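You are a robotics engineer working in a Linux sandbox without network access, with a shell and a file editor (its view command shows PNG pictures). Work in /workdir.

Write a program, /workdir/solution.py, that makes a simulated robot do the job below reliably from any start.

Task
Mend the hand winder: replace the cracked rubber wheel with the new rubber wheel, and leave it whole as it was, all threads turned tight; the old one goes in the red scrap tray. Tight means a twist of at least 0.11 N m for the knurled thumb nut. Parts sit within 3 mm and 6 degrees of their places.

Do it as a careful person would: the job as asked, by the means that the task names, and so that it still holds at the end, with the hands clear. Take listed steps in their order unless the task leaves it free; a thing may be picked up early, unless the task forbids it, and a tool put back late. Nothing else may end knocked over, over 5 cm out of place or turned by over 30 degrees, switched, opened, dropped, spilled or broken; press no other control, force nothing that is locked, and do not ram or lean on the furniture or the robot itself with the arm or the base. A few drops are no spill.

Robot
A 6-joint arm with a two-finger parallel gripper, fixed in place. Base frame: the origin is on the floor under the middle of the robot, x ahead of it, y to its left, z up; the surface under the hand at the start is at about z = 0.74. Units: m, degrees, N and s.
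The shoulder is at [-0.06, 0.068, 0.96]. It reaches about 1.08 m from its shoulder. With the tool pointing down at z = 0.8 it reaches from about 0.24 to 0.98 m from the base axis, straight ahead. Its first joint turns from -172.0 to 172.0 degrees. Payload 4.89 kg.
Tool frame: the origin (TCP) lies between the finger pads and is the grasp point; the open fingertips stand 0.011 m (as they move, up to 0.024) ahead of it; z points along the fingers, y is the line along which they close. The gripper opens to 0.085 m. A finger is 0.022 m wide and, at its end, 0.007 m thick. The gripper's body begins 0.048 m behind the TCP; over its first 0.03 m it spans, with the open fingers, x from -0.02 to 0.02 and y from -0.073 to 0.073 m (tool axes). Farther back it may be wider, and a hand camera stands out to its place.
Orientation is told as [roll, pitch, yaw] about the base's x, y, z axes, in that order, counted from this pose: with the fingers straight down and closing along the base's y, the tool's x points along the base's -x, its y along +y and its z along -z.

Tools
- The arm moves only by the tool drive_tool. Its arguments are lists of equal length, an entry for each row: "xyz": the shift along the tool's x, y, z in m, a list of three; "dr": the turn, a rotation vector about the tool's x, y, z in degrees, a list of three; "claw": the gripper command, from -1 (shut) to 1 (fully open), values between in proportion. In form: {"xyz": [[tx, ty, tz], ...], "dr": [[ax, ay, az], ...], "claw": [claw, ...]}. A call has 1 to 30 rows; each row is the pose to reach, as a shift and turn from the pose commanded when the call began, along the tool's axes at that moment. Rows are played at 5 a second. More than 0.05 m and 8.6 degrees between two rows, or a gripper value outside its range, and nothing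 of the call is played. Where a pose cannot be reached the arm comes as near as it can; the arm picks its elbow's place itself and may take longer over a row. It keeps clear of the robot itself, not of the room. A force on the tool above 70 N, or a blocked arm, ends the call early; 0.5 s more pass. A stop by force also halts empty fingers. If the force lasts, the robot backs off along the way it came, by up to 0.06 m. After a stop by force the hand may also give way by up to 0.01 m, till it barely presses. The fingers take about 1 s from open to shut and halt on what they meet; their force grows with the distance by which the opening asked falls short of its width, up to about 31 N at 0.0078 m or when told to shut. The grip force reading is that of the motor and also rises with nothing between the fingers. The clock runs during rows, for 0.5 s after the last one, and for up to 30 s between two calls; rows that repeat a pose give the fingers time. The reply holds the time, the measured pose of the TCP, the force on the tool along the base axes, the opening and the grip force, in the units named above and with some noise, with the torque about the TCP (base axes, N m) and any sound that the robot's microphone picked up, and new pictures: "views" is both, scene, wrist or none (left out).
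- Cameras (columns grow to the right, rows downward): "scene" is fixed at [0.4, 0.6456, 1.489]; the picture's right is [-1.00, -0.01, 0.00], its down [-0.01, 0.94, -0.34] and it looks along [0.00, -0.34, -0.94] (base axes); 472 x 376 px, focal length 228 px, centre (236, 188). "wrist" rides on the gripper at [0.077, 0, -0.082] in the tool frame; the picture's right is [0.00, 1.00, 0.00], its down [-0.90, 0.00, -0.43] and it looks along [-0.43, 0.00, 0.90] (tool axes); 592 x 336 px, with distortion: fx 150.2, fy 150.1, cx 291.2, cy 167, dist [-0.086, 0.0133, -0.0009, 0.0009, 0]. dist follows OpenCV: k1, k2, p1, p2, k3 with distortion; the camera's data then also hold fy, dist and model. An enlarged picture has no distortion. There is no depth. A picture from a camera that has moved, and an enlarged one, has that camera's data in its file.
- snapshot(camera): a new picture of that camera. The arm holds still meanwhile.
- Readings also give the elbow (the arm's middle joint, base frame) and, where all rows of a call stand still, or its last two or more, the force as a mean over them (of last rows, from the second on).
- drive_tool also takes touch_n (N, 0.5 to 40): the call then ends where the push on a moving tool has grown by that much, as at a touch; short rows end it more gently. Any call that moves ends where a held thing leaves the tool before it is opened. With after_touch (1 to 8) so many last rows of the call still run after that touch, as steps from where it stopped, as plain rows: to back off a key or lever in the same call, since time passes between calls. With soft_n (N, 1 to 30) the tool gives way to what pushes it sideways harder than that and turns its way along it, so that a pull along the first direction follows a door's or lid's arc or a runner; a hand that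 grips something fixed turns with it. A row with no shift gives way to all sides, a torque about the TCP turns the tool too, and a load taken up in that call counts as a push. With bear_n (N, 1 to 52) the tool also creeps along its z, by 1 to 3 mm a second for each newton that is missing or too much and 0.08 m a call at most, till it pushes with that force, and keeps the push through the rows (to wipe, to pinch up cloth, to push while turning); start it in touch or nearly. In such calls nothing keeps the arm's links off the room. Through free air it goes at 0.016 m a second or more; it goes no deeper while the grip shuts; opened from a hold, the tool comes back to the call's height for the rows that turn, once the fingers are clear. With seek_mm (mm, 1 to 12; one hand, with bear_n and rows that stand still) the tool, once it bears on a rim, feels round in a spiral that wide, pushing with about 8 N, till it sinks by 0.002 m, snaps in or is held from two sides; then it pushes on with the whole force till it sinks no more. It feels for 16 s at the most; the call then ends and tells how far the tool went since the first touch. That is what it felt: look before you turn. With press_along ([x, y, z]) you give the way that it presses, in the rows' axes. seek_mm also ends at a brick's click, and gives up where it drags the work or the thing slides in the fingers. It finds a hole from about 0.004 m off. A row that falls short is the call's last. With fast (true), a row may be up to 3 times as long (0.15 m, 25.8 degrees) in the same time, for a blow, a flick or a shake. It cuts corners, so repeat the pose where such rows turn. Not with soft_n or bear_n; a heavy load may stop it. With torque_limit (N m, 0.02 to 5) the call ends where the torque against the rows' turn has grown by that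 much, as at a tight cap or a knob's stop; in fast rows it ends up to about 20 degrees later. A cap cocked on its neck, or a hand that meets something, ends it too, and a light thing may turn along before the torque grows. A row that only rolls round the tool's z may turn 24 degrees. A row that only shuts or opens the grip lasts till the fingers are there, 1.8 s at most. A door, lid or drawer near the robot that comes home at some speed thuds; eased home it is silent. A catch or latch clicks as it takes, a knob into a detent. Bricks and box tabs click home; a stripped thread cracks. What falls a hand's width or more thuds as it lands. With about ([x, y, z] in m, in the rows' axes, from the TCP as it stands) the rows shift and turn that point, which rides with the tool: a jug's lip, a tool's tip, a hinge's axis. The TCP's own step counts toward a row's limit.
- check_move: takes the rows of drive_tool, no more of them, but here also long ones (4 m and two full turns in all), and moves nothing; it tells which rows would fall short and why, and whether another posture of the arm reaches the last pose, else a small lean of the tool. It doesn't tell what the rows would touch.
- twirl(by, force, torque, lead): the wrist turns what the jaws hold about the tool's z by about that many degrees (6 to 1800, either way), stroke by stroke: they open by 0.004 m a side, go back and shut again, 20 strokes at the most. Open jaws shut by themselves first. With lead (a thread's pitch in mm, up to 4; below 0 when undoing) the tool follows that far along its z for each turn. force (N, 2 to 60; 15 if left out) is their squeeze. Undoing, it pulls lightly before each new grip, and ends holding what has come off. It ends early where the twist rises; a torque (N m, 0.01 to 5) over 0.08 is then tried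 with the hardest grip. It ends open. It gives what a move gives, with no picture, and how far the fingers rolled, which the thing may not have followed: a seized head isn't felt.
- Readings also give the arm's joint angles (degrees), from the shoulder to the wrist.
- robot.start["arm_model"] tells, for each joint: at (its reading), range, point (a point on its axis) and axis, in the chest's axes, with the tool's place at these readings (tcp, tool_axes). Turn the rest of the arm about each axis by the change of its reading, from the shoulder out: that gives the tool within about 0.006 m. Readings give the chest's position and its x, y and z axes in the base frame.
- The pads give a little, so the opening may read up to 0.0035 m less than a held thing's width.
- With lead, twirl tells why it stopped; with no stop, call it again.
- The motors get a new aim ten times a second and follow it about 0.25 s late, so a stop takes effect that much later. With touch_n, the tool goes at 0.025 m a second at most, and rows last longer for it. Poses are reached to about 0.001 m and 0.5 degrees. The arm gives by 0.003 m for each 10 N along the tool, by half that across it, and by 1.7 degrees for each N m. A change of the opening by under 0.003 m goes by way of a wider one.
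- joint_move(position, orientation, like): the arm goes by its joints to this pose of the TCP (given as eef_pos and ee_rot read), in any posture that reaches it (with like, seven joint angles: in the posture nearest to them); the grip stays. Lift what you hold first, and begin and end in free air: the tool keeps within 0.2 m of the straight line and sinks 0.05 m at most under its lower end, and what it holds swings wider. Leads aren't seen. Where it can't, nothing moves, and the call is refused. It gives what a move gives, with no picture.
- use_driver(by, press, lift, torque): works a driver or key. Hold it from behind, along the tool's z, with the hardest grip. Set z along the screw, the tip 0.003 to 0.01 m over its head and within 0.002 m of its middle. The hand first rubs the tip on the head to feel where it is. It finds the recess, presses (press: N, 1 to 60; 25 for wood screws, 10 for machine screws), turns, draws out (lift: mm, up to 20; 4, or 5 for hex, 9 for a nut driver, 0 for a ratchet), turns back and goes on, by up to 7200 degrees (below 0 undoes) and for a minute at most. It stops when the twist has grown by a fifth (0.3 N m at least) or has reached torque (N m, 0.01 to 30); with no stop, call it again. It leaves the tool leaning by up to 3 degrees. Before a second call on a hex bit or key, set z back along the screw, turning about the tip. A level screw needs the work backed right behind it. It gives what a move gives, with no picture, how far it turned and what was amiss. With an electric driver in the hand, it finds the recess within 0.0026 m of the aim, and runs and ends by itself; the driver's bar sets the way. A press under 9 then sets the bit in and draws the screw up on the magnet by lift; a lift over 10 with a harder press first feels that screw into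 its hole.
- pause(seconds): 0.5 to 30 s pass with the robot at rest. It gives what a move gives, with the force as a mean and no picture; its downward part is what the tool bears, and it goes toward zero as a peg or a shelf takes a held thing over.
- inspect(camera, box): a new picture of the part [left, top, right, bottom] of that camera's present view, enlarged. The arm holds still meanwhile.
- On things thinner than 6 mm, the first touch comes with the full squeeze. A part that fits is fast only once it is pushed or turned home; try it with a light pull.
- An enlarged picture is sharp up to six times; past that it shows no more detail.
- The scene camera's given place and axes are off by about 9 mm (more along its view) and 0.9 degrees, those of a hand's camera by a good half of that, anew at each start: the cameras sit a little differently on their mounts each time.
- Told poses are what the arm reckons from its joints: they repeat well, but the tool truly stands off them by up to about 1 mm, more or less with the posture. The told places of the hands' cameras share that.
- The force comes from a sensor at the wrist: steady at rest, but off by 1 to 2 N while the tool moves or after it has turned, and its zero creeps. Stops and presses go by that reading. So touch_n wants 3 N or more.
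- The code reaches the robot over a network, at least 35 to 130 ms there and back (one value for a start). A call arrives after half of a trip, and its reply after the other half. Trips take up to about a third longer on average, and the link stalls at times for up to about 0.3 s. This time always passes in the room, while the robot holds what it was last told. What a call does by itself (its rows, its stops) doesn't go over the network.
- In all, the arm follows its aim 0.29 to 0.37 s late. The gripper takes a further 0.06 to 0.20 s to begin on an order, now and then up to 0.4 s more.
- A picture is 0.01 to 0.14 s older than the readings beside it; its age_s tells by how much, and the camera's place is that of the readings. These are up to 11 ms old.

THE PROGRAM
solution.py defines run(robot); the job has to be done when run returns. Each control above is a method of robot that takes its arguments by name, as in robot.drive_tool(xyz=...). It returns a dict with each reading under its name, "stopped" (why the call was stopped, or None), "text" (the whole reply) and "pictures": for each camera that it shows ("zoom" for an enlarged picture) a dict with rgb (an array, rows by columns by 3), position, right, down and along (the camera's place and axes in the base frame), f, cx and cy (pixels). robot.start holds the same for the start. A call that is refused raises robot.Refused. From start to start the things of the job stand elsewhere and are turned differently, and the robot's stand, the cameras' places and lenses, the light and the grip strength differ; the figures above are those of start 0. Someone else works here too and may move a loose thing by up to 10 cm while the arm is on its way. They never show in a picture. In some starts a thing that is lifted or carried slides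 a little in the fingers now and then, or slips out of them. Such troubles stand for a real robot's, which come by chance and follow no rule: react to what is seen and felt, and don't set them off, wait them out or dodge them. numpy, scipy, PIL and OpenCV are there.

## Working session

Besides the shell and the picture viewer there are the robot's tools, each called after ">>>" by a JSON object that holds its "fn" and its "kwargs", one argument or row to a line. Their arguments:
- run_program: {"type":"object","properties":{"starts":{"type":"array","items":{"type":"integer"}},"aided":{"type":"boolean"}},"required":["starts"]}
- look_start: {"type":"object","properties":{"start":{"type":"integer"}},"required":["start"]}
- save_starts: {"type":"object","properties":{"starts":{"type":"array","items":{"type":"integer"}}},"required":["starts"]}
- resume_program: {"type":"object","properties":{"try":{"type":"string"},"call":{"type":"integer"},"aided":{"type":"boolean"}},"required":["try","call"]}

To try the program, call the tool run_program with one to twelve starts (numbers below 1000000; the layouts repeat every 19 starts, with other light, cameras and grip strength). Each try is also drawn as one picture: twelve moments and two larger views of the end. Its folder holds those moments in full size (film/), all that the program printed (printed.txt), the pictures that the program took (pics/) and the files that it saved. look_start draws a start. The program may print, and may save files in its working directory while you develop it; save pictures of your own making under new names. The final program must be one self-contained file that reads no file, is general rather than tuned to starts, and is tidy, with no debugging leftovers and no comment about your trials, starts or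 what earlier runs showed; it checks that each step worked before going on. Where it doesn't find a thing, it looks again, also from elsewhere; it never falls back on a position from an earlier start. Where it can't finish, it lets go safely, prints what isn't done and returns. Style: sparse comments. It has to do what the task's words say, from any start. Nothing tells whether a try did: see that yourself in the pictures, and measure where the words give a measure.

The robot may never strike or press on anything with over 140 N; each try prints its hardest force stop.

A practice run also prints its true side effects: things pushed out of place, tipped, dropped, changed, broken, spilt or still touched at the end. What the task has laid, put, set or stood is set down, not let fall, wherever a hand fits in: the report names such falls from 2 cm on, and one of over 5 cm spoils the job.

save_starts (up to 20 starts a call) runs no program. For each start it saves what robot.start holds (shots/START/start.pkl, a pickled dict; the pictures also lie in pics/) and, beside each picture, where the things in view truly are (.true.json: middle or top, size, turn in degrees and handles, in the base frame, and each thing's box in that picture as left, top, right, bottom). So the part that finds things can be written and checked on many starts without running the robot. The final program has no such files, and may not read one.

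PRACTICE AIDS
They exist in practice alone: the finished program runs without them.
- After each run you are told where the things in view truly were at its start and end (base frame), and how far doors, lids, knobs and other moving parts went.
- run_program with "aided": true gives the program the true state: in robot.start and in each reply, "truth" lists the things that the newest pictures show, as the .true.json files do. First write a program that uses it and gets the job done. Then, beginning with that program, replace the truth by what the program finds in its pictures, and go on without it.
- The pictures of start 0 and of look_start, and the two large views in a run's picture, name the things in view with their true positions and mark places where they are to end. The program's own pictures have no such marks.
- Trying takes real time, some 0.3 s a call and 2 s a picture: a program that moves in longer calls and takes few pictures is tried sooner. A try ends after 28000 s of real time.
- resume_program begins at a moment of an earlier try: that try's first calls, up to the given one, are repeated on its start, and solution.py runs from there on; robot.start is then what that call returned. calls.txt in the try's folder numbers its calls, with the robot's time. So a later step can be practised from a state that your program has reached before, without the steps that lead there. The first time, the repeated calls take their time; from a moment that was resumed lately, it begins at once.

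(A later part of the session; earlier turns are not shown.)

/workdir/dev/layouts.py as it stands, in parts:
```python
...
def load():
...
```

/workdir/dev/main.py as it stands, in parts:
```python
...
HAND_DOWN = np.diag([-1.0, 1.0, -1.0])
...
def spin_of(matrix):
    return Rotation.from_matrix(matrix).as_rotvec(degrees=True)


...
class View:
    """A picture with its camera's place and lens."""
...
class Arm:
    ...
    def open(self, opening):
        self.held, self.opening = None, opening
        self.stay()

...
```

View /workdir/v/a.png

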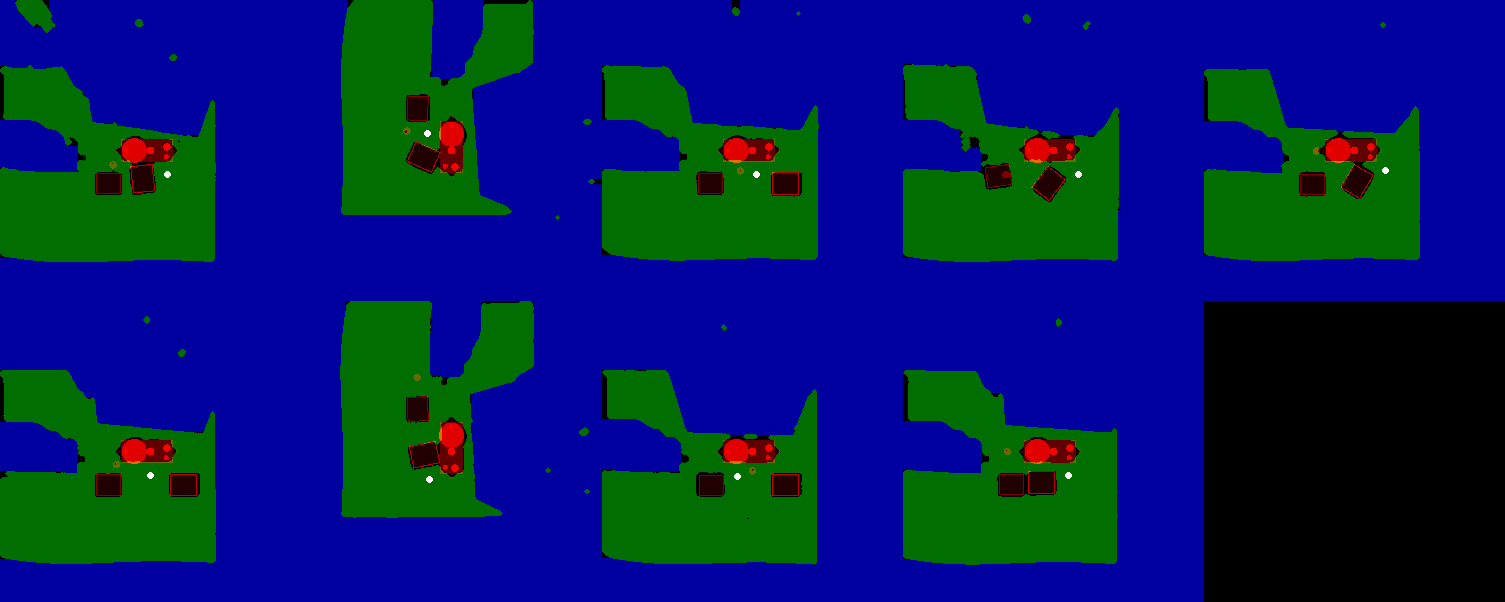

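>>> {"fn": "run_program", "kwargs": {
  "starts": [4,1,8,17],
  "aided": true
}}

```text
start 4: the program ran to its end; ended at 388 s after 194 calls; force stops 0; side effects: none; picture: runs/011_start4/film.png
truly, at the start (base frame, m): new rubber wheel middle [0.459, 0.42, 0.746], turned -160.0 degrees; brass bobbin middle [0.534, 0.617, 0.775], turned 0.0 degrees; knurled thumb nut middle [0.534, 0.617, 0.788], turned 0.0 degrees; cracked rubber wheel middle [0.534, 0.617, 0.763], turned 0.0 degrees; red scrap tray top [0.664, 0.482, 0.744], turned 180.0 degrees; red scrap tray middle [0.664, 0.482, 0.752], turned 0.0 degrees; blue spares tray middle [0.369, 0.482, 0.748], turned 0.0 degrees
truly, at the end (base frame, m): new rubber wheel middle [0.459, 0.42, 0.746], turned -160.0 degrees; brass bobbin middle [0.534, 0.617, 0.775], turned 0.0 degrees; knurled thumb nut middle [0.534, 0.617, 0.794], turned -55.0 degrees; cracked rubber wheel middle [0.534, 0.617, 0.763], turned 0.0 degrees; red scrap tray top [0.664, 0.482, 0.744], turned 180.0 degrees; winder leaflet middle [0.515, 0.767, 0.873], turned 0.0 degrees; winder reel middle [0.6, 0.631, 0.779], turned 180.0 degrees; winder crank middle [0.466, 0.617, 0.764], turned to 0.0 degrees (shut 0.0, open 360.0); green pattern dial middle [0.213, 0.535, 0.896], turned to -60.0 degrees (shut -60.0, open 60.0); red scrap tray middle [0.664, 0.482, 0.752], turned 0.0 degrees; blue spares tray middle [0.369, 0.482, 0.748], turned 0.0 degrees
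truly, parts that move: green pattern dial turns from -60 (shut) to 60 (open) degrees: -60 at the start, -60 to -60 on the way, -60 at the end; winder crank turns from 0 (shut) to 360 (open) degrees: 0 at the start, 0 to 0 on the way, 0 at the end; cream lifter lever turns from 0 (shut) to 55 (open) degrees: 0 at the start, 0 to 0 on the way, 0 at the end
Stopped: the thumb nut does not come off. Not done: take off the thumb nut, take off the bobbin, put the cracked wheel in the scrap tray, fit the new wheel, refit the bobbin, turn the thumb nut tight.

start 1: the program ran to its end; ended at 614 s after 335 calls; force stops 0; side effects: none; picture: runs/011_start1/film.png
truly, at the start (base frame, m): new rubber wheel middle [0.538, -0.257, 0.746], turned 124.0 degrees; knurled thumb nut middle [0.717, -0.334, 0.788], turned -90.0 degrees; red scrap tray top [0.602, -0.361, 0.744], turned -26.0 degrees; red scrap tray middle [0.602, -0.361, 0.752], turned 154.0 degrees; blue spares tray middle [0.582, -0.168, 0.748], turned -90.0 degrees; green pattern dial middle [0.635, -0.012, 0.896], turned to -60.0 degrees (shut -60.0, open 60.0)
truly, at the end (base frame, m): new rubber wheel middle [0.717, -0.334, 0.763], turned 124.0 degrees; brass bobbin middle [0.717, -0.334, 0.775], turned -93.0 degrees; knurled thumb nut middle [0.717, -0.334, 0.788], turned 83.0 degrees; cracked rubber wheel middle [0.604, -0.363, 0.75], turned -90.0 degrees; red scrap tray top [0.602, -0.361, 0.744], turned -26.0 degrees; winder reel middle [0.731, -0.399, 0.779], turned 90.0 degrees; winder leaflet middle [0.912, -0.291, 0.873], turned -86.0 degrees; winder crank middle [0.717, -0.266, 0.764], turned to 0.0 degrees (shut 0.0, open 360.0); red scrap tray middle [0.602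, -0.361, 0.752], turned 154.0 degrees; green pattern dial middle [0.635, -0.012, 0.896], turned to -60.0 degrees (shut -60.0, open 60.0); blue spares tray middle [0.582, -0.168, 0.748], turned -90.0 degrees
truly, parts that move: green pattern dial turns from -60 (shut) to 60 (open) degrees: -60 at the start, -60 to -60 on the way, -60 at the end; winder crank turns from 0 (shut) to 360 (open) degrees: 0 at the start, 0 to 0 on the way, 0 at the end; cream lifter lever turns from 0 (shut) to 55 (open) degrees: 0 at the start, 0 to 0 on the way, 0 at the end
The winder is mended.

start 8: the program ran to its end; ended at 602 s after 355 calls; force stops 0; side effects: none; picture: runs/011_start8/film.png
truly, at the start (base frame, m): new rubber wheel middle [0.103, 0.678, 0.746], turned 140.0 degrees; brass bobbin middle [0.284, 0.667, 0.775], turned 0.0 degrees; knurled thumb nut middle [0.284, 0.667, 0.788], turned 0.0 degrees; cracked rubber wheel middle [0.284, 0.667, 0.763], turned 0.0 degrees; red scrap tray top [0.414, 0.532, 0.744], turned 180.0 degrees
truly, at the end (base frame, m): new rubber wheel middle [0.285, 0.667, 0.763], turned -161.0 degrees; brass bobbin middle [0.285, 0.667, 0.775], turned 0.0 degrees; knurled thumb nut middle [0.284, 0.667, 0.789], turned 146.0 degrees; cracked rubber wheel middle [0.419, 0.535, 0.75], turned -59.0 degrees; red scrap tray top [0.414, 0.532, 0.744], turned 180.0 degrees; winder reel middle [0.35, 0.681, 0.779], turned 180.0 degrees; winder crank middle [0.216, 0.667, 0.764], turned to 0.0 degrees (shut 0.0, open 360.0); winder leaflet middle [0.231, 0.872, 0.873], turned 0.0 degrees; red scrap tray middle [0.414, 0.532, 0.752], turned 0.0 degrees; blue spares tray middle [0.119, 0.532, 0.748],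 turned 0.0 degrees
truly, parts that move: winder crank turns from 0 (shut) to 360 (open) degrees: 0 at the start, 0 to 0 on the way, 0 at the end; green pattern dial turns from -60 (shut) to 60 (open) degrees: -60 at the start, -60 to -60 on the way, -60 at the end; cream lifter lever turns from 0 (shut) to 55 (open) degrees: 0 at the start, 0 to 0 on the way, 0 at the end
The winder is mended.

start 17: the program ran to its end; ended at 653 s after 396 calls; force stops 0; side effects: none; picture: runs/011_start17/film.png
truly, at the start (base frame, m): new rubber wheel middle [0.309, 0.678, 0.746], turned 86.0 degrees; brass bobbin middle [0.334, 0.617, 0.775], turned 0.0 degrees; knurled thumb nut middle [0.334, 0.617, 0.788], turned 0.0 degrees; cracked rubber wheel middle [0.334, 0.617, 0.763], turned 0.0 degrees; red scrap tray top [0.464, 0.482, 0.744], turned 180.0 degrees; red scrap tray middle [0.464, 0.482, 0.752], turned 0.0 degrees
truly, at the end (base frame, m): new rubber wheel middle [0.334, 0.617, 0.763], turned 0.0 degrees; brass bobbin middle [0.334, 0.617, 0.775], turned -11.0 degrees; knurled thumb nut middle [0.334, 0.617, 0.788], turned -92.0 degrees; cracked rubber wheel middle [0.466, 0.484, 0.75], turned -60.0 degrees; red scrap tray top [0.464, 0.482, 0.744], turned 180.0 degrees; winder reel middle [0.4, 0.631, 0.779], turned -180.0 degrees; winder crank middle [0.266, 0.617, 0.764], turned to 0.0 degrees (shut 0.0, open 360.0); winder leaflet middle [0.337, 0.824, 0.873], turned 1.0 degrees; red scrap tray middle [0.464, 0.482, 0.752], turned 0.0 degrees; blue spares tray middle [0.169, 0.482, 0.748], turned 0.0 degrees
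truly, parts that move: winder crank turns from 0 (shut) to 360 (open) degrees: 0 at the start, 0 to 0 on the way, 0 at the end; green pattern dial turns from -60 (shut) to 60 (open) degrees: -60 at the start, -60 to -60 on the way, -60 at the end; cream lifter lever turns from 0 (shut) to 55 (open) degrees: 0 at the start, 0 to 0 on the way, 0 at the end
The winder is mended.
```

```bash
cd /workdir && sed -n 1,75p runs/011_start4/log.txt | cut -c1-200; echo ...; grep "torque_limit" runs/011_start4/log.txt | sed -n '2,3p;10,18p' | cut -c1-130; tail -8 runs/011_start4/log.txt | cut -c1-160
```

```text
> attempt(thumb nut)
> measure_winder()
> find_winder()
   #1 t1 n3 [0.5704, 0.2613, 1.0797] [0.0, -0.1, -0.1] F [0.3, 0.0, -0.5] Tz -0.01 w 0.0852    
      truth new rubber wheel [0.459, 0.42, 0.746] tilt 0 yaw -160.0
      truth brass bobbin [0.534, 0.617, 0.775] tilt 0 yaw 0.0
      truth knurled thumb nut [0.534, 0.617, 0.788] tilt 0 yaw 0.0
      truth cracked rubber wheel [0.534, 0.617, 0.763] tilt 0 yaw 0.0
      truth red scrap tray [0.664, 0.482, 0.752] tilt 0 yaw 0.0
      truth blue spares tray [0.369, 0.482, 0.748] tilt 0 yaw 0.0
> spot_crank(wrist)
= spot_crank(wrist) -> (0.8675, [0.4597, 0.6217, 0.768])
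> fly([0.3947, 0.5208, 0.7992], 57.26)
   #5 t4 n6 [0.5118, 0.3483, 1.0792] [0.1, -0.2, 19.0] F [0.6, -0.6, 0.4] Tz 0.0 w 0.0852    
   #6 t6 n6 [0.4532, 0.4342, 1.0802] [0.1, 0.3, 38.1] F [1.3, -1.5, 1.6] Tz -0.01 w 0.0852    
   #7 t8 n6 [0.3945, 0.5207, 1.0796] [-0.2, 0.1, 57.1] F [2.0, -2.2, 2.1] Tz -0.01 w 0.0852    
> spot_crank(wrist)
= spot_crank(wrist) -> (0.6484, [0.4645, 0.6138, 0.768])
= find_winder() -> (view10, [0.5309, 0.6147, 0.796], [0.4645, 0.6138, 0.768])
> fly([0.5309, 0.6147, 0.796], 90.79)
   #12 t10 n5 [0.4627, 0.5679, 1.0796] [0.1, 0.0, 74.2] F [2.4, -2.2, 2.2] Tz 0.0 w 0.0852    
   #13 t12 n5 [0.5308, 0.6144, 1.0796] [0.1, 0.2, 90.6] F [3.0, -2.7, 3.0] Tz -0.01 w 0.0852    
   #15 t14 n7 [0.5316, 0.6151, 0.9459] [0.0, 0.1, 90.6] F [3.5, -2.9, 3.0] Tz -0.01 w 0.0852    
= detect(view16, thumb nut, [0.5309, 0.6147, 0.796]) -> (0.9293, [0.534, 0.611, 0.796])
= calibrate(((view10, [0.5309, 0.6147, 0.796]), (view16, [0.534, 0.611, 0.796])), 0.796, 0.006) -> [0.5384, 0.6143, 0.7949]
   #17 t17 n2 [0.5316, 0.615, 0.9461] [0.0, 0.1, 90.9] F [3.8, -2.5, 3.1] Tz 0.0 w 0.0    
   #18 t18 n5 [0.5383, 0.6148, 0.8511] [0.0, 0.1, 90.9] F [3.0, -2.7, 3.0] Tz 0.0 w 0.0    
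= detect(view19, thumb nut, [0.5384, 0.6143, 0.7949]) -> (0.6563, [0.5376, 0.6153, 0.7949])
= calibrate(((view10, [0.5309, 0.6147, 0.796]), (view16, [0.534, 0.611, 0.796]), (view19, [0.5376, 0.6153, 0.7949])), 0.796, 0.006) -> [0.5379, 0.6158, 0.7968]
   #20 t21 n7 [0.5382, 0.6149, 0.8512] [-0.1, 0.0, -179.0] F [4.5, -3.7, 4.6] Tz 0.01 w 0.0    
= detect(view21, thumb nut, [0.5379, 0.6158, 0.7968]) -> (0.6853, [0.5375, 0.6215, 0.7968])
= calibrate(((view10, [0.5309, 0.6147, 0.796]), (view16, [0.534, 0.611, 0.796]), (view19, [0.5376, 0.6153, 0.7949]), (view21, [0.5375, 0.6215, 0.7968])), 0.796, 0.006) -> [0.535, 0.6184, 0.7979]
   #22 t23 n7 [0.5382, 0.6148, 0.8512] [-0.3, 0.0, 90.8] F [3.3, -2.8, 2.8] Tz -0.01 w 0.0    
   #23 t25 n7 [0.5382, 0.6149, 0.8511] [0.2, -0.1, 0.6] F [0.5, -0.1, 0.0] Tz -0.01 w 0.0    
= detect(view24, thumb nut, [0.535, 0.6184, 0.7979]) -> (0.8444, [0.5349, 0.6181, 0.7979])
= calibrate(((view10, [0.5309, 0.6147, 0.796]), (view16, [0.534, 0.611, 0.796]), (view19, [0.5376, 0.6153, 0.7949]), (view21, [0.5375, 0.6215, 0.7968]), (view24, [0.5349, 0.6181, 0.7979])), 0.796, 0.0
   #25 t27 n2 [0.535, 0.6188, 0.8342] [0.2, -0.1, 0.6] F [-0.2, -0.2, -0.3] Tz 0.0 w 0.0 {'touch_n': 4}   
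   #26 t30 n13 [0.5352, 0.6188, 0.8215] [0.2, -0.1, 0.6] F [0.6, -0.2, 0.5] Tz 0.0 w 0.0 {'touch_n': 4}   
   #27 t32 n13 [0.535, 0.6187, 0.8202] [0.2, -0.1, 0.6] F [0.1, 0.2, 0.3] Tz -0.01 w 0.0 {'touch_n': 4} stopped in row 5: the force on the tool changed by as much as was aske  
   #28 t33 n2 [0.5349, 0.6187, 0.8279] [0.2, -0.1, 0.6] F [-0.2, 0.0, -0.3] Tz -0.02 w 0.0    
   #29 t35 n2 [0.5349, 0.6188, 0.8278] [-0.3, -0.1, 0.6] F [-0.1, -0.3, -0.4] Tz -0.03 w 0.038    
= calibrate(((view10, [0.5309, 0.6147, 0.796]), (view16, [0.534, 0.611, 0.796]), (view19, [0.5376, 0.6153, 0.7949]), (view21, [0.5375, 0.6215, 0.7968]), (view24, [0.5349, 0.6181, 0.7979])), 0.7962, 0.
   #30 t37 n2 [0.5354, 0.6177, 0.8085] [-0.3, -0.1, 0.6] F [-0.3, 0.3, 0.0] Tz 0.03 w 0.038 {'touch_n': 5}   
= detect(view10, thumb nut, [0.5349, 0.6183, 0.7962], 0.02, 0.0002) -> (0.8819, [0.535, 0.6184, 0.7962])
= detect(view16, thumb nut, [0.5349, 0.6183, 0.7962], 0.02, 0.0002) -> (0.9517, [0.5349, 0.6182, 0.7962])
= detect(view19, thumb nut, [0.5349, 0.6183, 0.7962], 0.02, 0.0002) -> (0.7696, [0.5349, 0.6185, 0.7962])
= detect(view21, thumb nut, [0.5349, 0.6183, 0.7962], 0.02, 0.0002) -> (0.7071, [0.5349, 0.6183, 0.7962])
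= detect(view24, thumb nut, [0.5349, 0.6183, 0.7962], 0.02, 0.0002) -> (0.8662, [0.5349, 0.6182, 0.7962])
= detect(view31, thumb nut, [0.5349, 0.6183, 0.7962], 0.02, 0.0002) -> (0.7289, [0.5352, 0.6178, 0.7962])
= calibrate(((view10, [0.535, 0.6184, 0.7962]), (view16, [0.5349, 0.6182, 0.7962]), (view19, [0.5349, 0.6185, 0.7962]), (view21, [0.5349, 0.6183, 0.7962]), (view24, [0.5349, 0.6182, 0.7962]), (view31,
= fit_tray(view11, SCRAP, [0.3581, 0.4654, 0.7402]) -> (0.9624, [0.6701, 0.4834, 0.7402], 0)
= fit_tray(view11, SPARES, [0.3581, 0.4654, 0.7402]) -> (0.7808, [0.3701, 0.4834, 0.7402], 0)
= fit_tray(view14, SCRAP, [0.5321, 0.5483, 0.7402]) -> (0.9586, [0.6671, 0.4823, 0.7402], 0)
= fit_tray(view14, SPARES, [0.5321, 0.5483, 0.7402]) -> (0.8577, [0.3701, 0.4823, 0.7402], 0)
> attempt(new wheel)
> search(new wheel, [0.474, 0.5389, 0.7684])
   #32 t40 n2 [0.5354, 0.6177, 0.8085] [-0.3, -0.1, 0.6] F [-0.2, 0.6, -0.1] Tz 0.03 w 0.0852    
> fly([0.474, 0.5389, 0.7684], 90.79)
   #33 t43 n11 [0.5352, 0.6185, 1.0804] [-0.1, 0.1, 0.6] F [0.2, 0.8, 0.0] Tz 0.0 w 0.0852    
   #34 t46 n14 [0.4742, 0.5384, 1.0805] [0.2, -0.1, 91.0] F [3.1, -2.1, 3.9] Tz 0.01 w 0.0852    
= fit_tray(view35, SCRAP, [0.4763, 0.4721, 0.7402]) -> (0.9642, [0.6683, 0.4841, 0.7402], 0)
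= fit_tray(view35, SPARES, [0.4763, 0.4721, 0.7402]) -> (0.8107, [0.3683, 0.4841, 0.7402], 0)
= detect(view36, new wheel, [0.474, 0.5389, 0.7522], 0.125, 0.0006) -> (0.6471, [0.4611, 0.4215, 0.7522])
= detect(view37, new wheel, [0.474, 0.3389, 0.7522], 0.125, 0.0006) -> (0.9858, [0.4611, 0.4213, 0.7522])
> attempt(thumb nut)
> park(thumb nut)
> take_off(thumb nut)
   #38 t49 n2 [0.4742, 0.5385, 1.0805] [0.2, -0.1, 90.9] F [2.7, -2.3, 3.5] Tz 0.01 w 0.036    
> hover([0.5349, 0.6182, 0.7402], 0.7892)
> fly([0.5349, 0.6182, 0.8522], 0.7892)
   #39 t52 n14 [0.5352, 0.618, 1.0797] [-0.1, 0.1, 0.6] F [-0.1, 0.0, -0.2] Tz 0.01 w 0.036    
   #40 t62 n11 [0.5357, 0.6185, 0.852] [-0.1, 0.1, 0.7] F [0.5, 0.5, 0.4] Tz 0.01 w 0.036 {'touch_n': 8}   
> top_on_spindle(thumb nut)
= detect(view41, thumb nut, [0.5349, 0.6182, 0.7962], 0.022, 0.00025) -> (0.9108, [0.5346, 0.6183, 0.7962])
= top_on_spindle(thumb nut) -> 0.05532
...
   #50 t82 n11 [0.5331, 0.617, 0.8087] [0.1, -0.2, 177.8] F [0.5, -7.0, -1.7] Tz -0.03 w 0.026 {'torque_limit': 0.8}   
   #55 t92 n11 [0.5331, 0.6168, 0.8093] [0.1, -0.1, 177.9] F [-0.3, -7.7, -1.6] Tz -0.04 w 0.026 {'torque_limit': 0.8}   
   #90 t168 n11 [0.5331, 0.617, 0.8127] [0.1, -0.3, 178.2] F [0.6, -6.8, -1.9] Tz -0.03 w 0.0264 {'torque_limit': 0.8}   
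   #95 t178 n11 [0.5333, 0.6169, 0.8134] [0.2, -0.2, 177.9] F [0.6, -6.5, -1.5] Tz -0.05 w 0.026 {'torque_limit': 0.8}   
   #100 t189 n11 [0.5334, 0.6169, 0.814] [0.3, -0.2, 177.8] F [-0.1, -6.7, -1.7] Tz -0.04 w 0.026 {'torque_limit': 0.8}   
   #105 t199 n11 [0.5335, 0.6175, 0.8165] [0.2, -0.2, 178.3] F [-0.7, -6.8, 2.7] Tz -0.02 w 0.0264 {'torque_limit': 0.8}   
   #110 t210 n11 [0.5333, 0.6174, 0.8165] [0.1, -0.2, 178.2] F [-0.6, -7.0, 1.9] Tz -0.03 w 0.026 {'torque_limit': 0.8}   
   #115 t221 n11 [0.5339, 0.6175, 0.817] [0.3, 0.0, 177.9] F [-0.2, -7.5, 2.5] Tz -0.03 w 0.026 {'torque_limit': 0.8}   
   #120 t231 n11 [0.5332, 0.6173, 0.8176] [0.2, -0.4, 177.8] F [-2.0, -6.5, 1.7] Tz -0.04 w 0.026 {'torque_limit': 0.8}   
   #125 t242 n11 [0.5336, 0.6174, 0.8186] [0.1, -0.2, 178.1] F [-0.6, -6.6, 2.4] Tz -0.01 w 0.026 {'torque_limit': 0.8}   
   #130 t253 n11 [0.5334, 0.6174, 0.8188] [0.2, -0.1, 178.1] F [-0.7, -6.3, 2.1] Tz -0.02 w 0.026 {'torque_limit': 0.8}   
! unscrew() Unfinished('the thumb nut does not come off')
! take_off(thumb nut) Unfinished('the thumb nut does not come off')
! park(thumb nut) Unfinished('the thumb nut does not come off')
! attempt(thumb nut) Unfinished('the thumb nut does not come off')
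> withdraw()
   #193 t385 n4 [0.5356, 0.6187, 0.852] [-0.1, 0.0, 3.2] F [0.2, -0.6, -0.6] Tz -0.02 w 0.0348    
   #194 t388 n9 [0.5343, 0.6175, 1.0801] [0.0, -0.1, 3.2] F [0.1, -0.9, -0.2] Tz -0.01 w 0.0348    
error [-0.0091, -0.0001, 0.0036, 0.2437, 0.1793, 0.1415] spindle [0.5349, 0.6182, 0.7402] cpu 4.220324492
```

```bash
cd /workdir && grep "#" runs/011_start4/log.txt | awk -F'#' '{split($2,a," "); if ((a[1]>=42 && a[1]<=56)||(a[1]>=99&&a[1]<=111)) print}' | cut -c1-120; echo; for s in 1 8 17; do tail -1 runs/011_start$s/log.txt; grep -A12 "> unscrew" runs/011_start$s/log.txt | cut -c1-120; done
```

```text
   #42 t65 n10 [0.5356, 0.6187, 0.8083] [-0.1, 0.1, 0.7] F [-0.5, 0.0, 0.0] Tz -0.01 w 0.036 {'touch_n': 6}   
   #43 t68 n2 [0.5358, 0.6168, 0.8081] [-0.3, -0.2, 0.6] F [-2.0, -5.2, 2.0] Tz 0.0 w 0.0264    
   #44 t69 n1 [0.5358, 0.6169, 0.8081] [-0.5, -0.2, 0.7] F [-2.0, -5.4, 2.4] Tz 0.01 w 0.0264    
   #45 t72 n11 [0.5332, 0.6171, 0.8086] [0.0, -0.3, 178.1] F [-0.4, -7.9, 0.4] Tz -0.02 w 0.0264 {'torque_limit': 0.8}  
   #46 t73 n2 [0.5332, 0.6171, 0.8087] [0.0, -0.3, 178.2] F [4.1, -3.6, 4.1] Tz 0.0 w 0.0348    
   #47 t76 n11 [0.5355, 0.6185, 0.8083] [-0.1, -0.2, 3.5] F [0.3, 0.0, -0.1] Tz 0.0 w 0.0348    
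   #48 t78 n2 [0.5355, 0.6167, 0.8085] [-0.4, -0.2, 3.5] F [-0.3, -4.9, 1.0] Tz 0.01 w 0.026    
   #49 t79 n1 [0.5355, 0.6167, 0.8085] [-0.4, -0.2, 3.6] F [-0.3, -5.0, 0.8] Tz 0.02 w 0.026    
   #50 t82 n11 [0.5331, 0.617, 0.8087] [0.1, -0.2, 177.8] F [0.5, -7.0, -1.7] Tz -0.03 w 0.026 {'torque_limit': 0.8}   
   #51 t84 n2 [0.5331, 0.617, 0.8087] [0.0, -0.2, 177.9] F [4.1, -3.5, 4.6] Tz -0.01 w 0.0348    
   #52 t87 n11 [0.5352, 0.6183, 0.8087] [0.1, -0.2, 3.6] F [-0.3, -0.4, 0.3] Tz 0.0 w 0.0348    
   #53 t88 n2 [0.5357, 0.6169, 0.8088] [-0.2, -0.2, 3.6] F [-0.1, -4.2, 1.2] Tz 0.01 w 0.026    
   #54 t89 n1 [0.5357, 0.6169, 0.8088] [-0.2, -0.2, 3.6] F [0.0, -4.2, 1.2] Tz 0.02 w 0.026    
   #55 t92 n11 [0.5331, 0.6168, 0.8093] [0.1, -0.1, 177.9] F [-0.3, -7.7, -1.6] Tz -0.04 w 0.026 {'torque_limit': 0.8}  
   #56 t94 n2 [0.5332, 0.6168, 0.8093] [0.1, -0.1, 178.0] F [3.9, -3.4, 3.8] Tz -0.01 w 0.0348    
   #99 t186 n1 [0.5352, 0.6169, 0.8134] [-0.3, 0.0, 3.5] F [0.0, -4.0, 0.9] Tz -0.02 w 0.026    
   #100 t189 n11 [0.5334, 0.6169, 0.814] [0.3, -0.2, 177.8] F [-0.1, -6.7, -1.7] Tz -0.04 w 0.026 {'torque_limit': 0.8} 
   #101 t191 n2 [0.5334, 0.6168, 0.814] [0.3, -0.2, 177.8] F [4.0, -3.6, 4.5] Tz -0.01 w 0.0352    
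   #102 t194 n11 [0.5355, 0.6184, 0.8137] [0.0, -0.3, 3.7] F [-0.5, 0.0, 0.2] Tz 0.0 w 0.0348    
   #103 t195 n2 [0.5357, 0.6171, 0.8135] [-0.2, -0.3, 3.6] F [-0.3, -4.2, 0.9] Tz -0.02 w 0.0264    
   #104 t196 n1 [0.5357, 0.6171, 0.8135] [-0.2, -0.3, 3.6] F [-0.3, -4.2, 0.9] Tz -0.01 w 0.0264    
   #105 t199 n11 [0.5335, 0.6175, 0.8165] [0.2, -0.2, 178.3] F [-0.7, -6.8, 2.7] Tz -0.02 w 0.0264 {'torque_limit': 0.8}
   #106 t201 n2 [0.5334, 0.6175, 0.8164] [0.2, -0.3, 178.4] F [3.8, -3.6, 4.2] Tz -0.02 w 0.0352    
   #107 t204 n11 [0.5354, 0.6186, 0.8139] [-0.1, -0.1, 3.3] F [0.1, 0.4, 0.1] Tz 0.01 w 0.0352    
   #108 t206 n2 [0.5361, 0.6173, 0.8141] [0.0, -0.1, 3.3] F [-0.4, -3.2, 0.7] Tz 0.0 w 0.026    
   #109 t207 n1 [0.5361, 0.6173, 0.8141] [0.0, -0.1, 3.3] F [-0.3, -3.2, 0.4] Tz 0.0 w 0.026    
   #110 t210 n11 [0.5333, 0.6174, 0.8165] [0.1, -0.2, 178.2] F [-0.6, -7.0, 1.9] Tz -0.03 w 0.026 {'torque_limit': 0.8} 
   #111 t212 n2 [0.5333, 0.6173, 0.8165] [0.1, -0.2, 178.4] F [4.4, -3.7, 4.2] Tz -0.02 w 0.0352    

error [0.0012, -0.0059, 0.0032, 0.7239, -0.2444, -0.0261] spindle [0.7167, -0.3348, 0.7397] cpu 5.823883863
> unscrew()
   #40 t57 n2 [0.7164, -0.3348, 0.8072] [-0.2, 0.1, -89.4] F [-1.3, -0.2, 0.2] Tz 0.0 w 0.0265    
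   #41 t58 n1 [0.7164, -0.3348, 0.8072] [-0.2, 0.1, -89.4] F [-1.8, -0.1, 0.1] Tz 0.01 w 0.0265    
   #42 t61 n11 [0.7166, -0.332, 0.8081] [0.1, -0.3, 88.4] F [5.8, 7.8, -8.7] Tz 0.15 w 0.0258 {'torque_limit': 0.8}   
      truth knurled thumb nut [0.717, -0.334, 0.789] tilt 0 yaw 79.0
   #43 t63 n2 [0.7166, -0.3319, 0.8081] [0.1, -0.3, 88.5] F [4.1, 2.2, -1.5] Tz 0.16 w 0.0354    
   #44 t66 n11 [0.7166, -0.3349, 0.8075] [0.0, -0.2, -86.8] F [0.0, -0.1, -0.1] Tz -0.01 w 0.0347    
   #45 t67 n2 [0.7166, -0.3349, 0.8076] [-0.1, -0.2, -86.8] F [-0.6, -0.2, -0.1] Tz -0.02 w 0.0258    
   #46 t68 n1 [0.7166, -0.3349, 0.8076] [-0.1, -0.2, -86.8] F [-0.5, -0.2, 0.0] Tz -0.03 w 0.0258    
   #47 t71 n11 [0.7164, -0.3321, 0.8082] [0.0, -0.3, 88.1] F [5.6, 8.0, -8.3] Tz 0.14 w 0.0258 {'torque_limit': 0.8}   
   #48 t73 n2 [0.7164, -0.332, 0.8083] [0.0, -0.3, 88.2] F [4.1, 2.2, -1.6] Tz 0.16 w 0.0354    
   #49 t76 n11 [0.7168, -0.335, 0.8084] [0.3, -0.1, -86.5] F [0.1, 0.3, 0.0] Tz 0.0 w 0.0354    
   #50 t77 n2 [0.7166, -0.3351, 0.8085] [0.2, -0.1, -86.5] F [-1.2, 0.2, 0.2] Tz 0.0 w 0.0265    
error [-0.0058, -0.0012, 0.0023, -0.0902, -0.1602, -0.2031] spindle [0.2862, 0.6664, 0.7399] cpu 6.024776879
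> unscrew()
   #43 t58 n2 [0.2866, 0.6665, 0.8074] [0.1, 0.1, -0.2] F [0.5, -0.6, 0.3] Tz 0.0 w 0.0265    
   #44 t58 n1 [0.2866, 0.6665, 0.8074] [0.1, 0.1, -0.2] F [0.3, -0.9, 0.0] Tz -0.01 w 0.0265    
   #45 t61 n11 [0.2824, 0.6669, 0.8081] [0.1, -0.6, 177.2] F [-16.9, 8.5, -9.3] Tz 0.18 w 0.0265 {'torque_limit': 0.8}  
      truth knurled thumb nut [0.284, 0.667, 0.789] tilt 0 yaw 177.0
   #46 t63 n2 [0.2823, 0.6669, 0.8081] [0.1, -0.6, 177.3] F [-5.5, 7.1, -2.7] Tz 0.18 w 0.0347    
   #47 t66 n11 [0.2872, 0.6668, 0.8079] [0.1, -0.2, 2.9] F [-0.1, 0.7, -0.5] Tz 0.01 w 0.0347    
   #48 t67 n2 [0.2872, 0.6668, 0.8081] [0.1, -0.2, 2.9] F [-0.2, 0.4, -0.4] Tz 0.02 w 0.026    
   #49 t68 n1 [0.2872, 0.6668, 0.8081] [0.1, -0.2, 2.9] F [-0.1, 0.3, -0.3] Tz 0.02 w 0.026    
   #50 t71 n11 [0.2826, 0.6665, 0.8087] [0.1, -0.7, 177.2] F [-16.4, 8.0, -9.0] Tz 0.14 w 0.026 {'torque_limit': 0.8}   
   #51 t73 n2 [0.2825, 0.6665, 0.8087] [0.1, -0.7, 177.3] F [-5.4, 6.7, -2.3] Tz 0.17 w 0.0352    
   #52 t76 n11 [0.287, 0.6668, 0.8086] [0.1, -0.4, 2.7] F [-0.3, -0.1, 0.5] Tz 0.0 w 0.0352    
   #53 t77 n2 [0.2871, 0.6667, 0.8087] [0.1, -0.4, 2.7] F [-0.3, -0.9, 0.3] Tz -0.02 w 0.026    
error [-0.0058, -0.0001, 0.0094, 0.3622, -0.0902, 0.1107] spindle [0.3347, 0.6171, 0.7402] cpu 6.167033814
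> unscrew()
   #45 t61 n2 [0.3348, 0.6176, 0.8077] [0.2, -0.1, 0.7] F [-0.2, 0.9, 0.3] Tz -0.01 w 0.0265    
   #46 t62 n1 [0.3348, 0.6176, 0.8077] [0.2, -0.1, 0.7] F [-0.3, 0.9, 0.4] Tz -0.01 w 0.0265    
   #47 t65 n11 [0.3327, 0.6181, 0.808] [0.1, -0.3, 177.1] F [-4.1, -0.3, -12.0] Tz -0.22 w 0.0259 {'torque_limit': 0.8} 
      truth knurled thumb nut [0.334, 0.617, 0.789] tilt 0 yaw 169.0
   #48 t67 n2 [0.3327, 0.6182, 0.808] [0.1, -0.3, 177.2] F [-0.3, -3.6, -3.5] Tz -0.19 w 0.0348    
   #49 t70 n11 [0.3346, 0.6174, 0.808] [0.1, 0.1, 3.7] F [-0.1, -0.1, 0.0] Tz -0.01 w 0.0348    
   #50 t71 n2 [0.3345, 0.6178, 0.8081] [0.1, 0.1, 3.7] F [-0.2, 1.9, 0.6] Tz -0.02 w 0.0259    
   #51 t72 n1 [0.3346, 0.6178, 0.8081] [0.1, 0.1, 3.7] F [-0.3, 1.8, 0.6] Tz -0.02 w 0.0259    
   #52 t75 n11 [0.3329, 0.6177, 0.8085] [0.0, -0.5, 177.5] F [-3.9, 0.5, -11.3] Tz -0.22 w 0.0259 {'torque_limit': 0.8} 
   #53 t77 n2 [0.3328, 0.6177, 0.8085] [0.1, -0.4, 177.4] F [-0.4, -3.6, -3.6] Tz -0.22 w 0.0351    
   #54 t80 n11 [0.3344, 0.6173, 0.8086] [0.0, -0.1, 3.6] F [-0.3, 0.0, 0.2] Tz -0.01 w 0.0351    
   #55 t82 n2 [0.3344, 0.6177, 0.8089] [0.1, -0.1, 3.6] F [-0.2, 1.5, 0.4] Tz -0.02 w 0.0265    
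```

```bash
cd /workdir && python - <<'E'
import sys,numpy as np,pickle,json
sys.path.insert(0,'dev')
from main import *
np.set_printoptions(suppress=True,precision=2)
for s in [0,2,12,18]:
    for n in ['cal0','cal1','cal2','cal3']:
        j=json.load(open(f'runs/009_start{s}/{n}.json')); R=Rotation.from_euler('xyz',j['rot'],degrees=True).as_matrix()@HAND_DOWN
        v=View(pickle.load(open(f'runs/009_start{s}/{n}z.pkl','rb')))
        print(s,n,j['pos'],j['rot'],(v.origin-j['pos'])@R*1e3,spin_of(R.T@v.axes))
E
cat runs/011_start8/pics/019_zoom.json; echo; ls runs/011_start8/pics | head -30 | tr '\n' ' '; grep -B1 -A0 "= detect(view[0-9]*, thumb\|= calibrate" runs/011_start8/log.txt | sed -E 's/calibrate\(.*\) ->/calibrate ->/' | head -32| cut -c1-150
```

```text
0 cal0 [0.5336, 0.6172, 0.9304] [0.0, 0.0, 89.9] [ 78.2   -1.64 -80.8 ] [-20.05 -19.95  88.4 ]
0 cal1 [0.5339, 0.6171, 0.85] [0.0, -0.2, 179.9] [ 78.62   1.36 -80.67] [-20.08 -20.15  88.36]
0 cal2 [0.5339, 0.617, 0.8501] [-0.2, -0.1, 90.1] [ 78.16  -1.75 -80.93] [-20.13 -19.88  88.41]
0 cal3 [0.5341, 0.6169, 0.85] [-0.2, -0.2, 0.0] [ 75.12  -1.18 -80.86] [-19.84 -19.89  88.36]
2 cal0 [0.5335, 0.6178, 0.9298] [0.0, 0.0, 90.1] [ 78.4   -0.96 -81.  ] [-19.98 -20.1   88.35]
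2 cal1 [0.5337, 0.6175, 0.8498] [0.1, 0.1, 179.9] [ 77.84   1.21 -81.16] [-19.93 -19.97  88.37]
2 cal2 [0.5338, 0.6175, 0.8507] [0.0, 0.0, 90.0] [ 78.   -0.9 -81.4] [-19.88 -20.06  88.38]
2 cal3 [0.5339, 0.6172, 0.8503] [-0.1, 0.0, 0.0] [ 76.1   -1.24 -81.2 ] [-20.01 -20.08  88.34]
12 cal0 [0.7666, -0.1838, 0.9299] [0.0, 0.1, 0.0] [ 77.84   1.2  -81.16] [-20.11 -19.93  88.3 ]
12 cal1 [0.7671, -0.1845, 0.8495] [0.2, 0.0, 90.0] [ 75.5    0.88 -81.3 ] [-19.98 -20.11  88.32]
12 cal2 [0.767, -0.1843, 0.8496] [0.0, 0.0, -0.1] [ 77.6    1.36 -81.3 ] [-20.13 -19.93  88.24]
12 cal3 [0.767, -0.1842, 0.8497] [-0.1, -0.1, -90.1] [ 78.46  -0.68 -81.54] [-19.96 -19.85  88.32]
18 cal0 [0.4833, 0.6168, 0.9295] [0.2, 0.1, 89.8] [ 77.33  -1.99 -80.97] [-19.98 -19.99  88.41]
18 cal1 [0.4837, 0.617, 0.85] [0.1, 0.1, -180.0] [ 78.64   0.24 -80.96] [-20.07 -20.    88.37]
18 cal2 [0.4836, 0.617, 0.8503] [0.0, 0.2, 90.0] [ 77.08  -1.7  -80.93] [-19.96 -19.99  88.32]
18 cal3 [0.4838, 0.6172, 0.85] [0.0, -0.2, 0.0] [ 74.92  -0.4  -80.86] [-19.93 -19.99  88.31]

000_scene.json 000_scene.png 000_wrist.json 000_wrist.png 002_wrist.json 002_wrist.png 003_zoom.json 003_zoom.png 004_zoom.json 004_zoom.png 010_wrist.json 010_wrist.png 011_zoom.json 011_zoom.png 012_zoom.json 012_zoom.png 013_wrist.json 013_wrist.png 016_wrist.json 016_wrist.png 018_zoom.json 018_zoom.png 022_zoom.json 022_zoom.png 024_zoom.json 024_zoom.png 028_zoom.json 028_zoom.png 035_zoom.json 035_zoom.png    #15 t14 n7 [0.2856, 0.6605, 0.9457] [-0.1, 0.1, 90.0] F [-3.0, 5.2, -1.3] Tz 0.12 w 0.0851    
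= detect(view16, thumb nut, [0.2852, 0.6602, 0.796]) -> (0.9431, [0.2859, 0.6609, 0.796])
= calibrate -> [0.2855, 0.6619, 0.7953]
--
   #18 t18 n5 [0.2854, 0.662, 0.8514] [-0.1, 0.1, 90.0] F [-3.0, 4.9, -1.0] Tz 0.12 w 0.0    
= detect(view19, thumb nut, [0.2855, 0.6619, 0.7953]) -> (0.7647, [0.285, 0.6625, 0.7953])
= calibrate -> [0.2851, 0.6632, 0.7963]
   #20 t20 n7 [0.2854, 0.662, 0.8514] [0.0, 0.0, -179.7] F [-4.5, 6.7, -2.4] Tz 0.17 w 0.0    
= detect(view21, thumb nut, [0.2851, 0.6632, 0.7963]) -> (0.7705, [0.2898, 0.6654, 0.7963])
= calibrate -> [0.2864, 0.6666, 0.7964]
--
   #23 t25 n7 [0.2855, 0.6621, 0.8518] [-0.2, 0.0, 0.1] F [0.8, 0.1, -0.1] Tz 0.0 w 0.0    
= detect(view24, thumb nut, [0.2864, 0.6666, 0.7964]) -> (0.9154, [0.2861, 0.6663, 0.7964])
= calibrate -> [0.2862, 0.6665, 0.7961]
--
   #28 t33 n2 [0.2861, 0.6667, 0.8286] [0.4, 0.4, 0.2] F [0.4, 0.2, -0.9] Tz 0.0 w 0.038    
= calibrate -> [0.2862, 0.6665, 0.7959]
   #29 t35 n2 [0.2859, 0.6663, 0.8075] [0.3, -0.1, 0.2] F [0.2, -0.1, 0.4] Tz 0.0 w 0.038 {'touch_n': 5}   
= detect(view11, thumb nut, [0.2862, 0.6665, 0.7959], 0.02, 0.0002) -> (0.928, [0.2863, 0.6666, 0.7959])
= detect(view16, thumb nut, [0.2862, 0.6665, 0.7959], 0.02, 0.0002) -> (0.9472, [0.2862, 0.6665, 0.7959])
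= detect(view19, thumb nut, [0.2862, 0.6665, 0.7959], 0.02, 0.0002) -> (0.7924, [0.2862, 0.6667, 0.7959])
= detect(view21, thumb nut, [0.2862, 0.6665, 0.7959], 0.02, 0.0002) -> (0.7816, [0.2863, 0.6665, 0.7959])
= detect(view24, thumb nut, [0.2862, 0.6665, 0.7959], 0.02, 0.0002) -> (0.9242, [0.2861, 0.6665, 0.7959])
= detect(view30, thumb nut, [0.2862, 0.6665, 0.7959], 0.02, 0.0002) -> (0.721, [0.2869, 0.6661, 0.7959])
= calibrate -> [0.2862, 0.6664, 0.7959]
--
> top_on_spindle(thumb nut)
= detect(view41, thumb nut, [0.2862, 0.6664, 0.7959], 0.022, 0.00025) -> (0.9075, [0.2858, 0.6665, 0.7959])
--
> look_at(thumb nut)
= detect(view153, thumb nut, [0.2862, 0.5704, 0.7549], 0.045, 0.0004) -> (0.8601, [0.2898, 0.5706, 0.7549])
--cat: runs/011_start8/pics/019_zoom.json: No such file or directory
```

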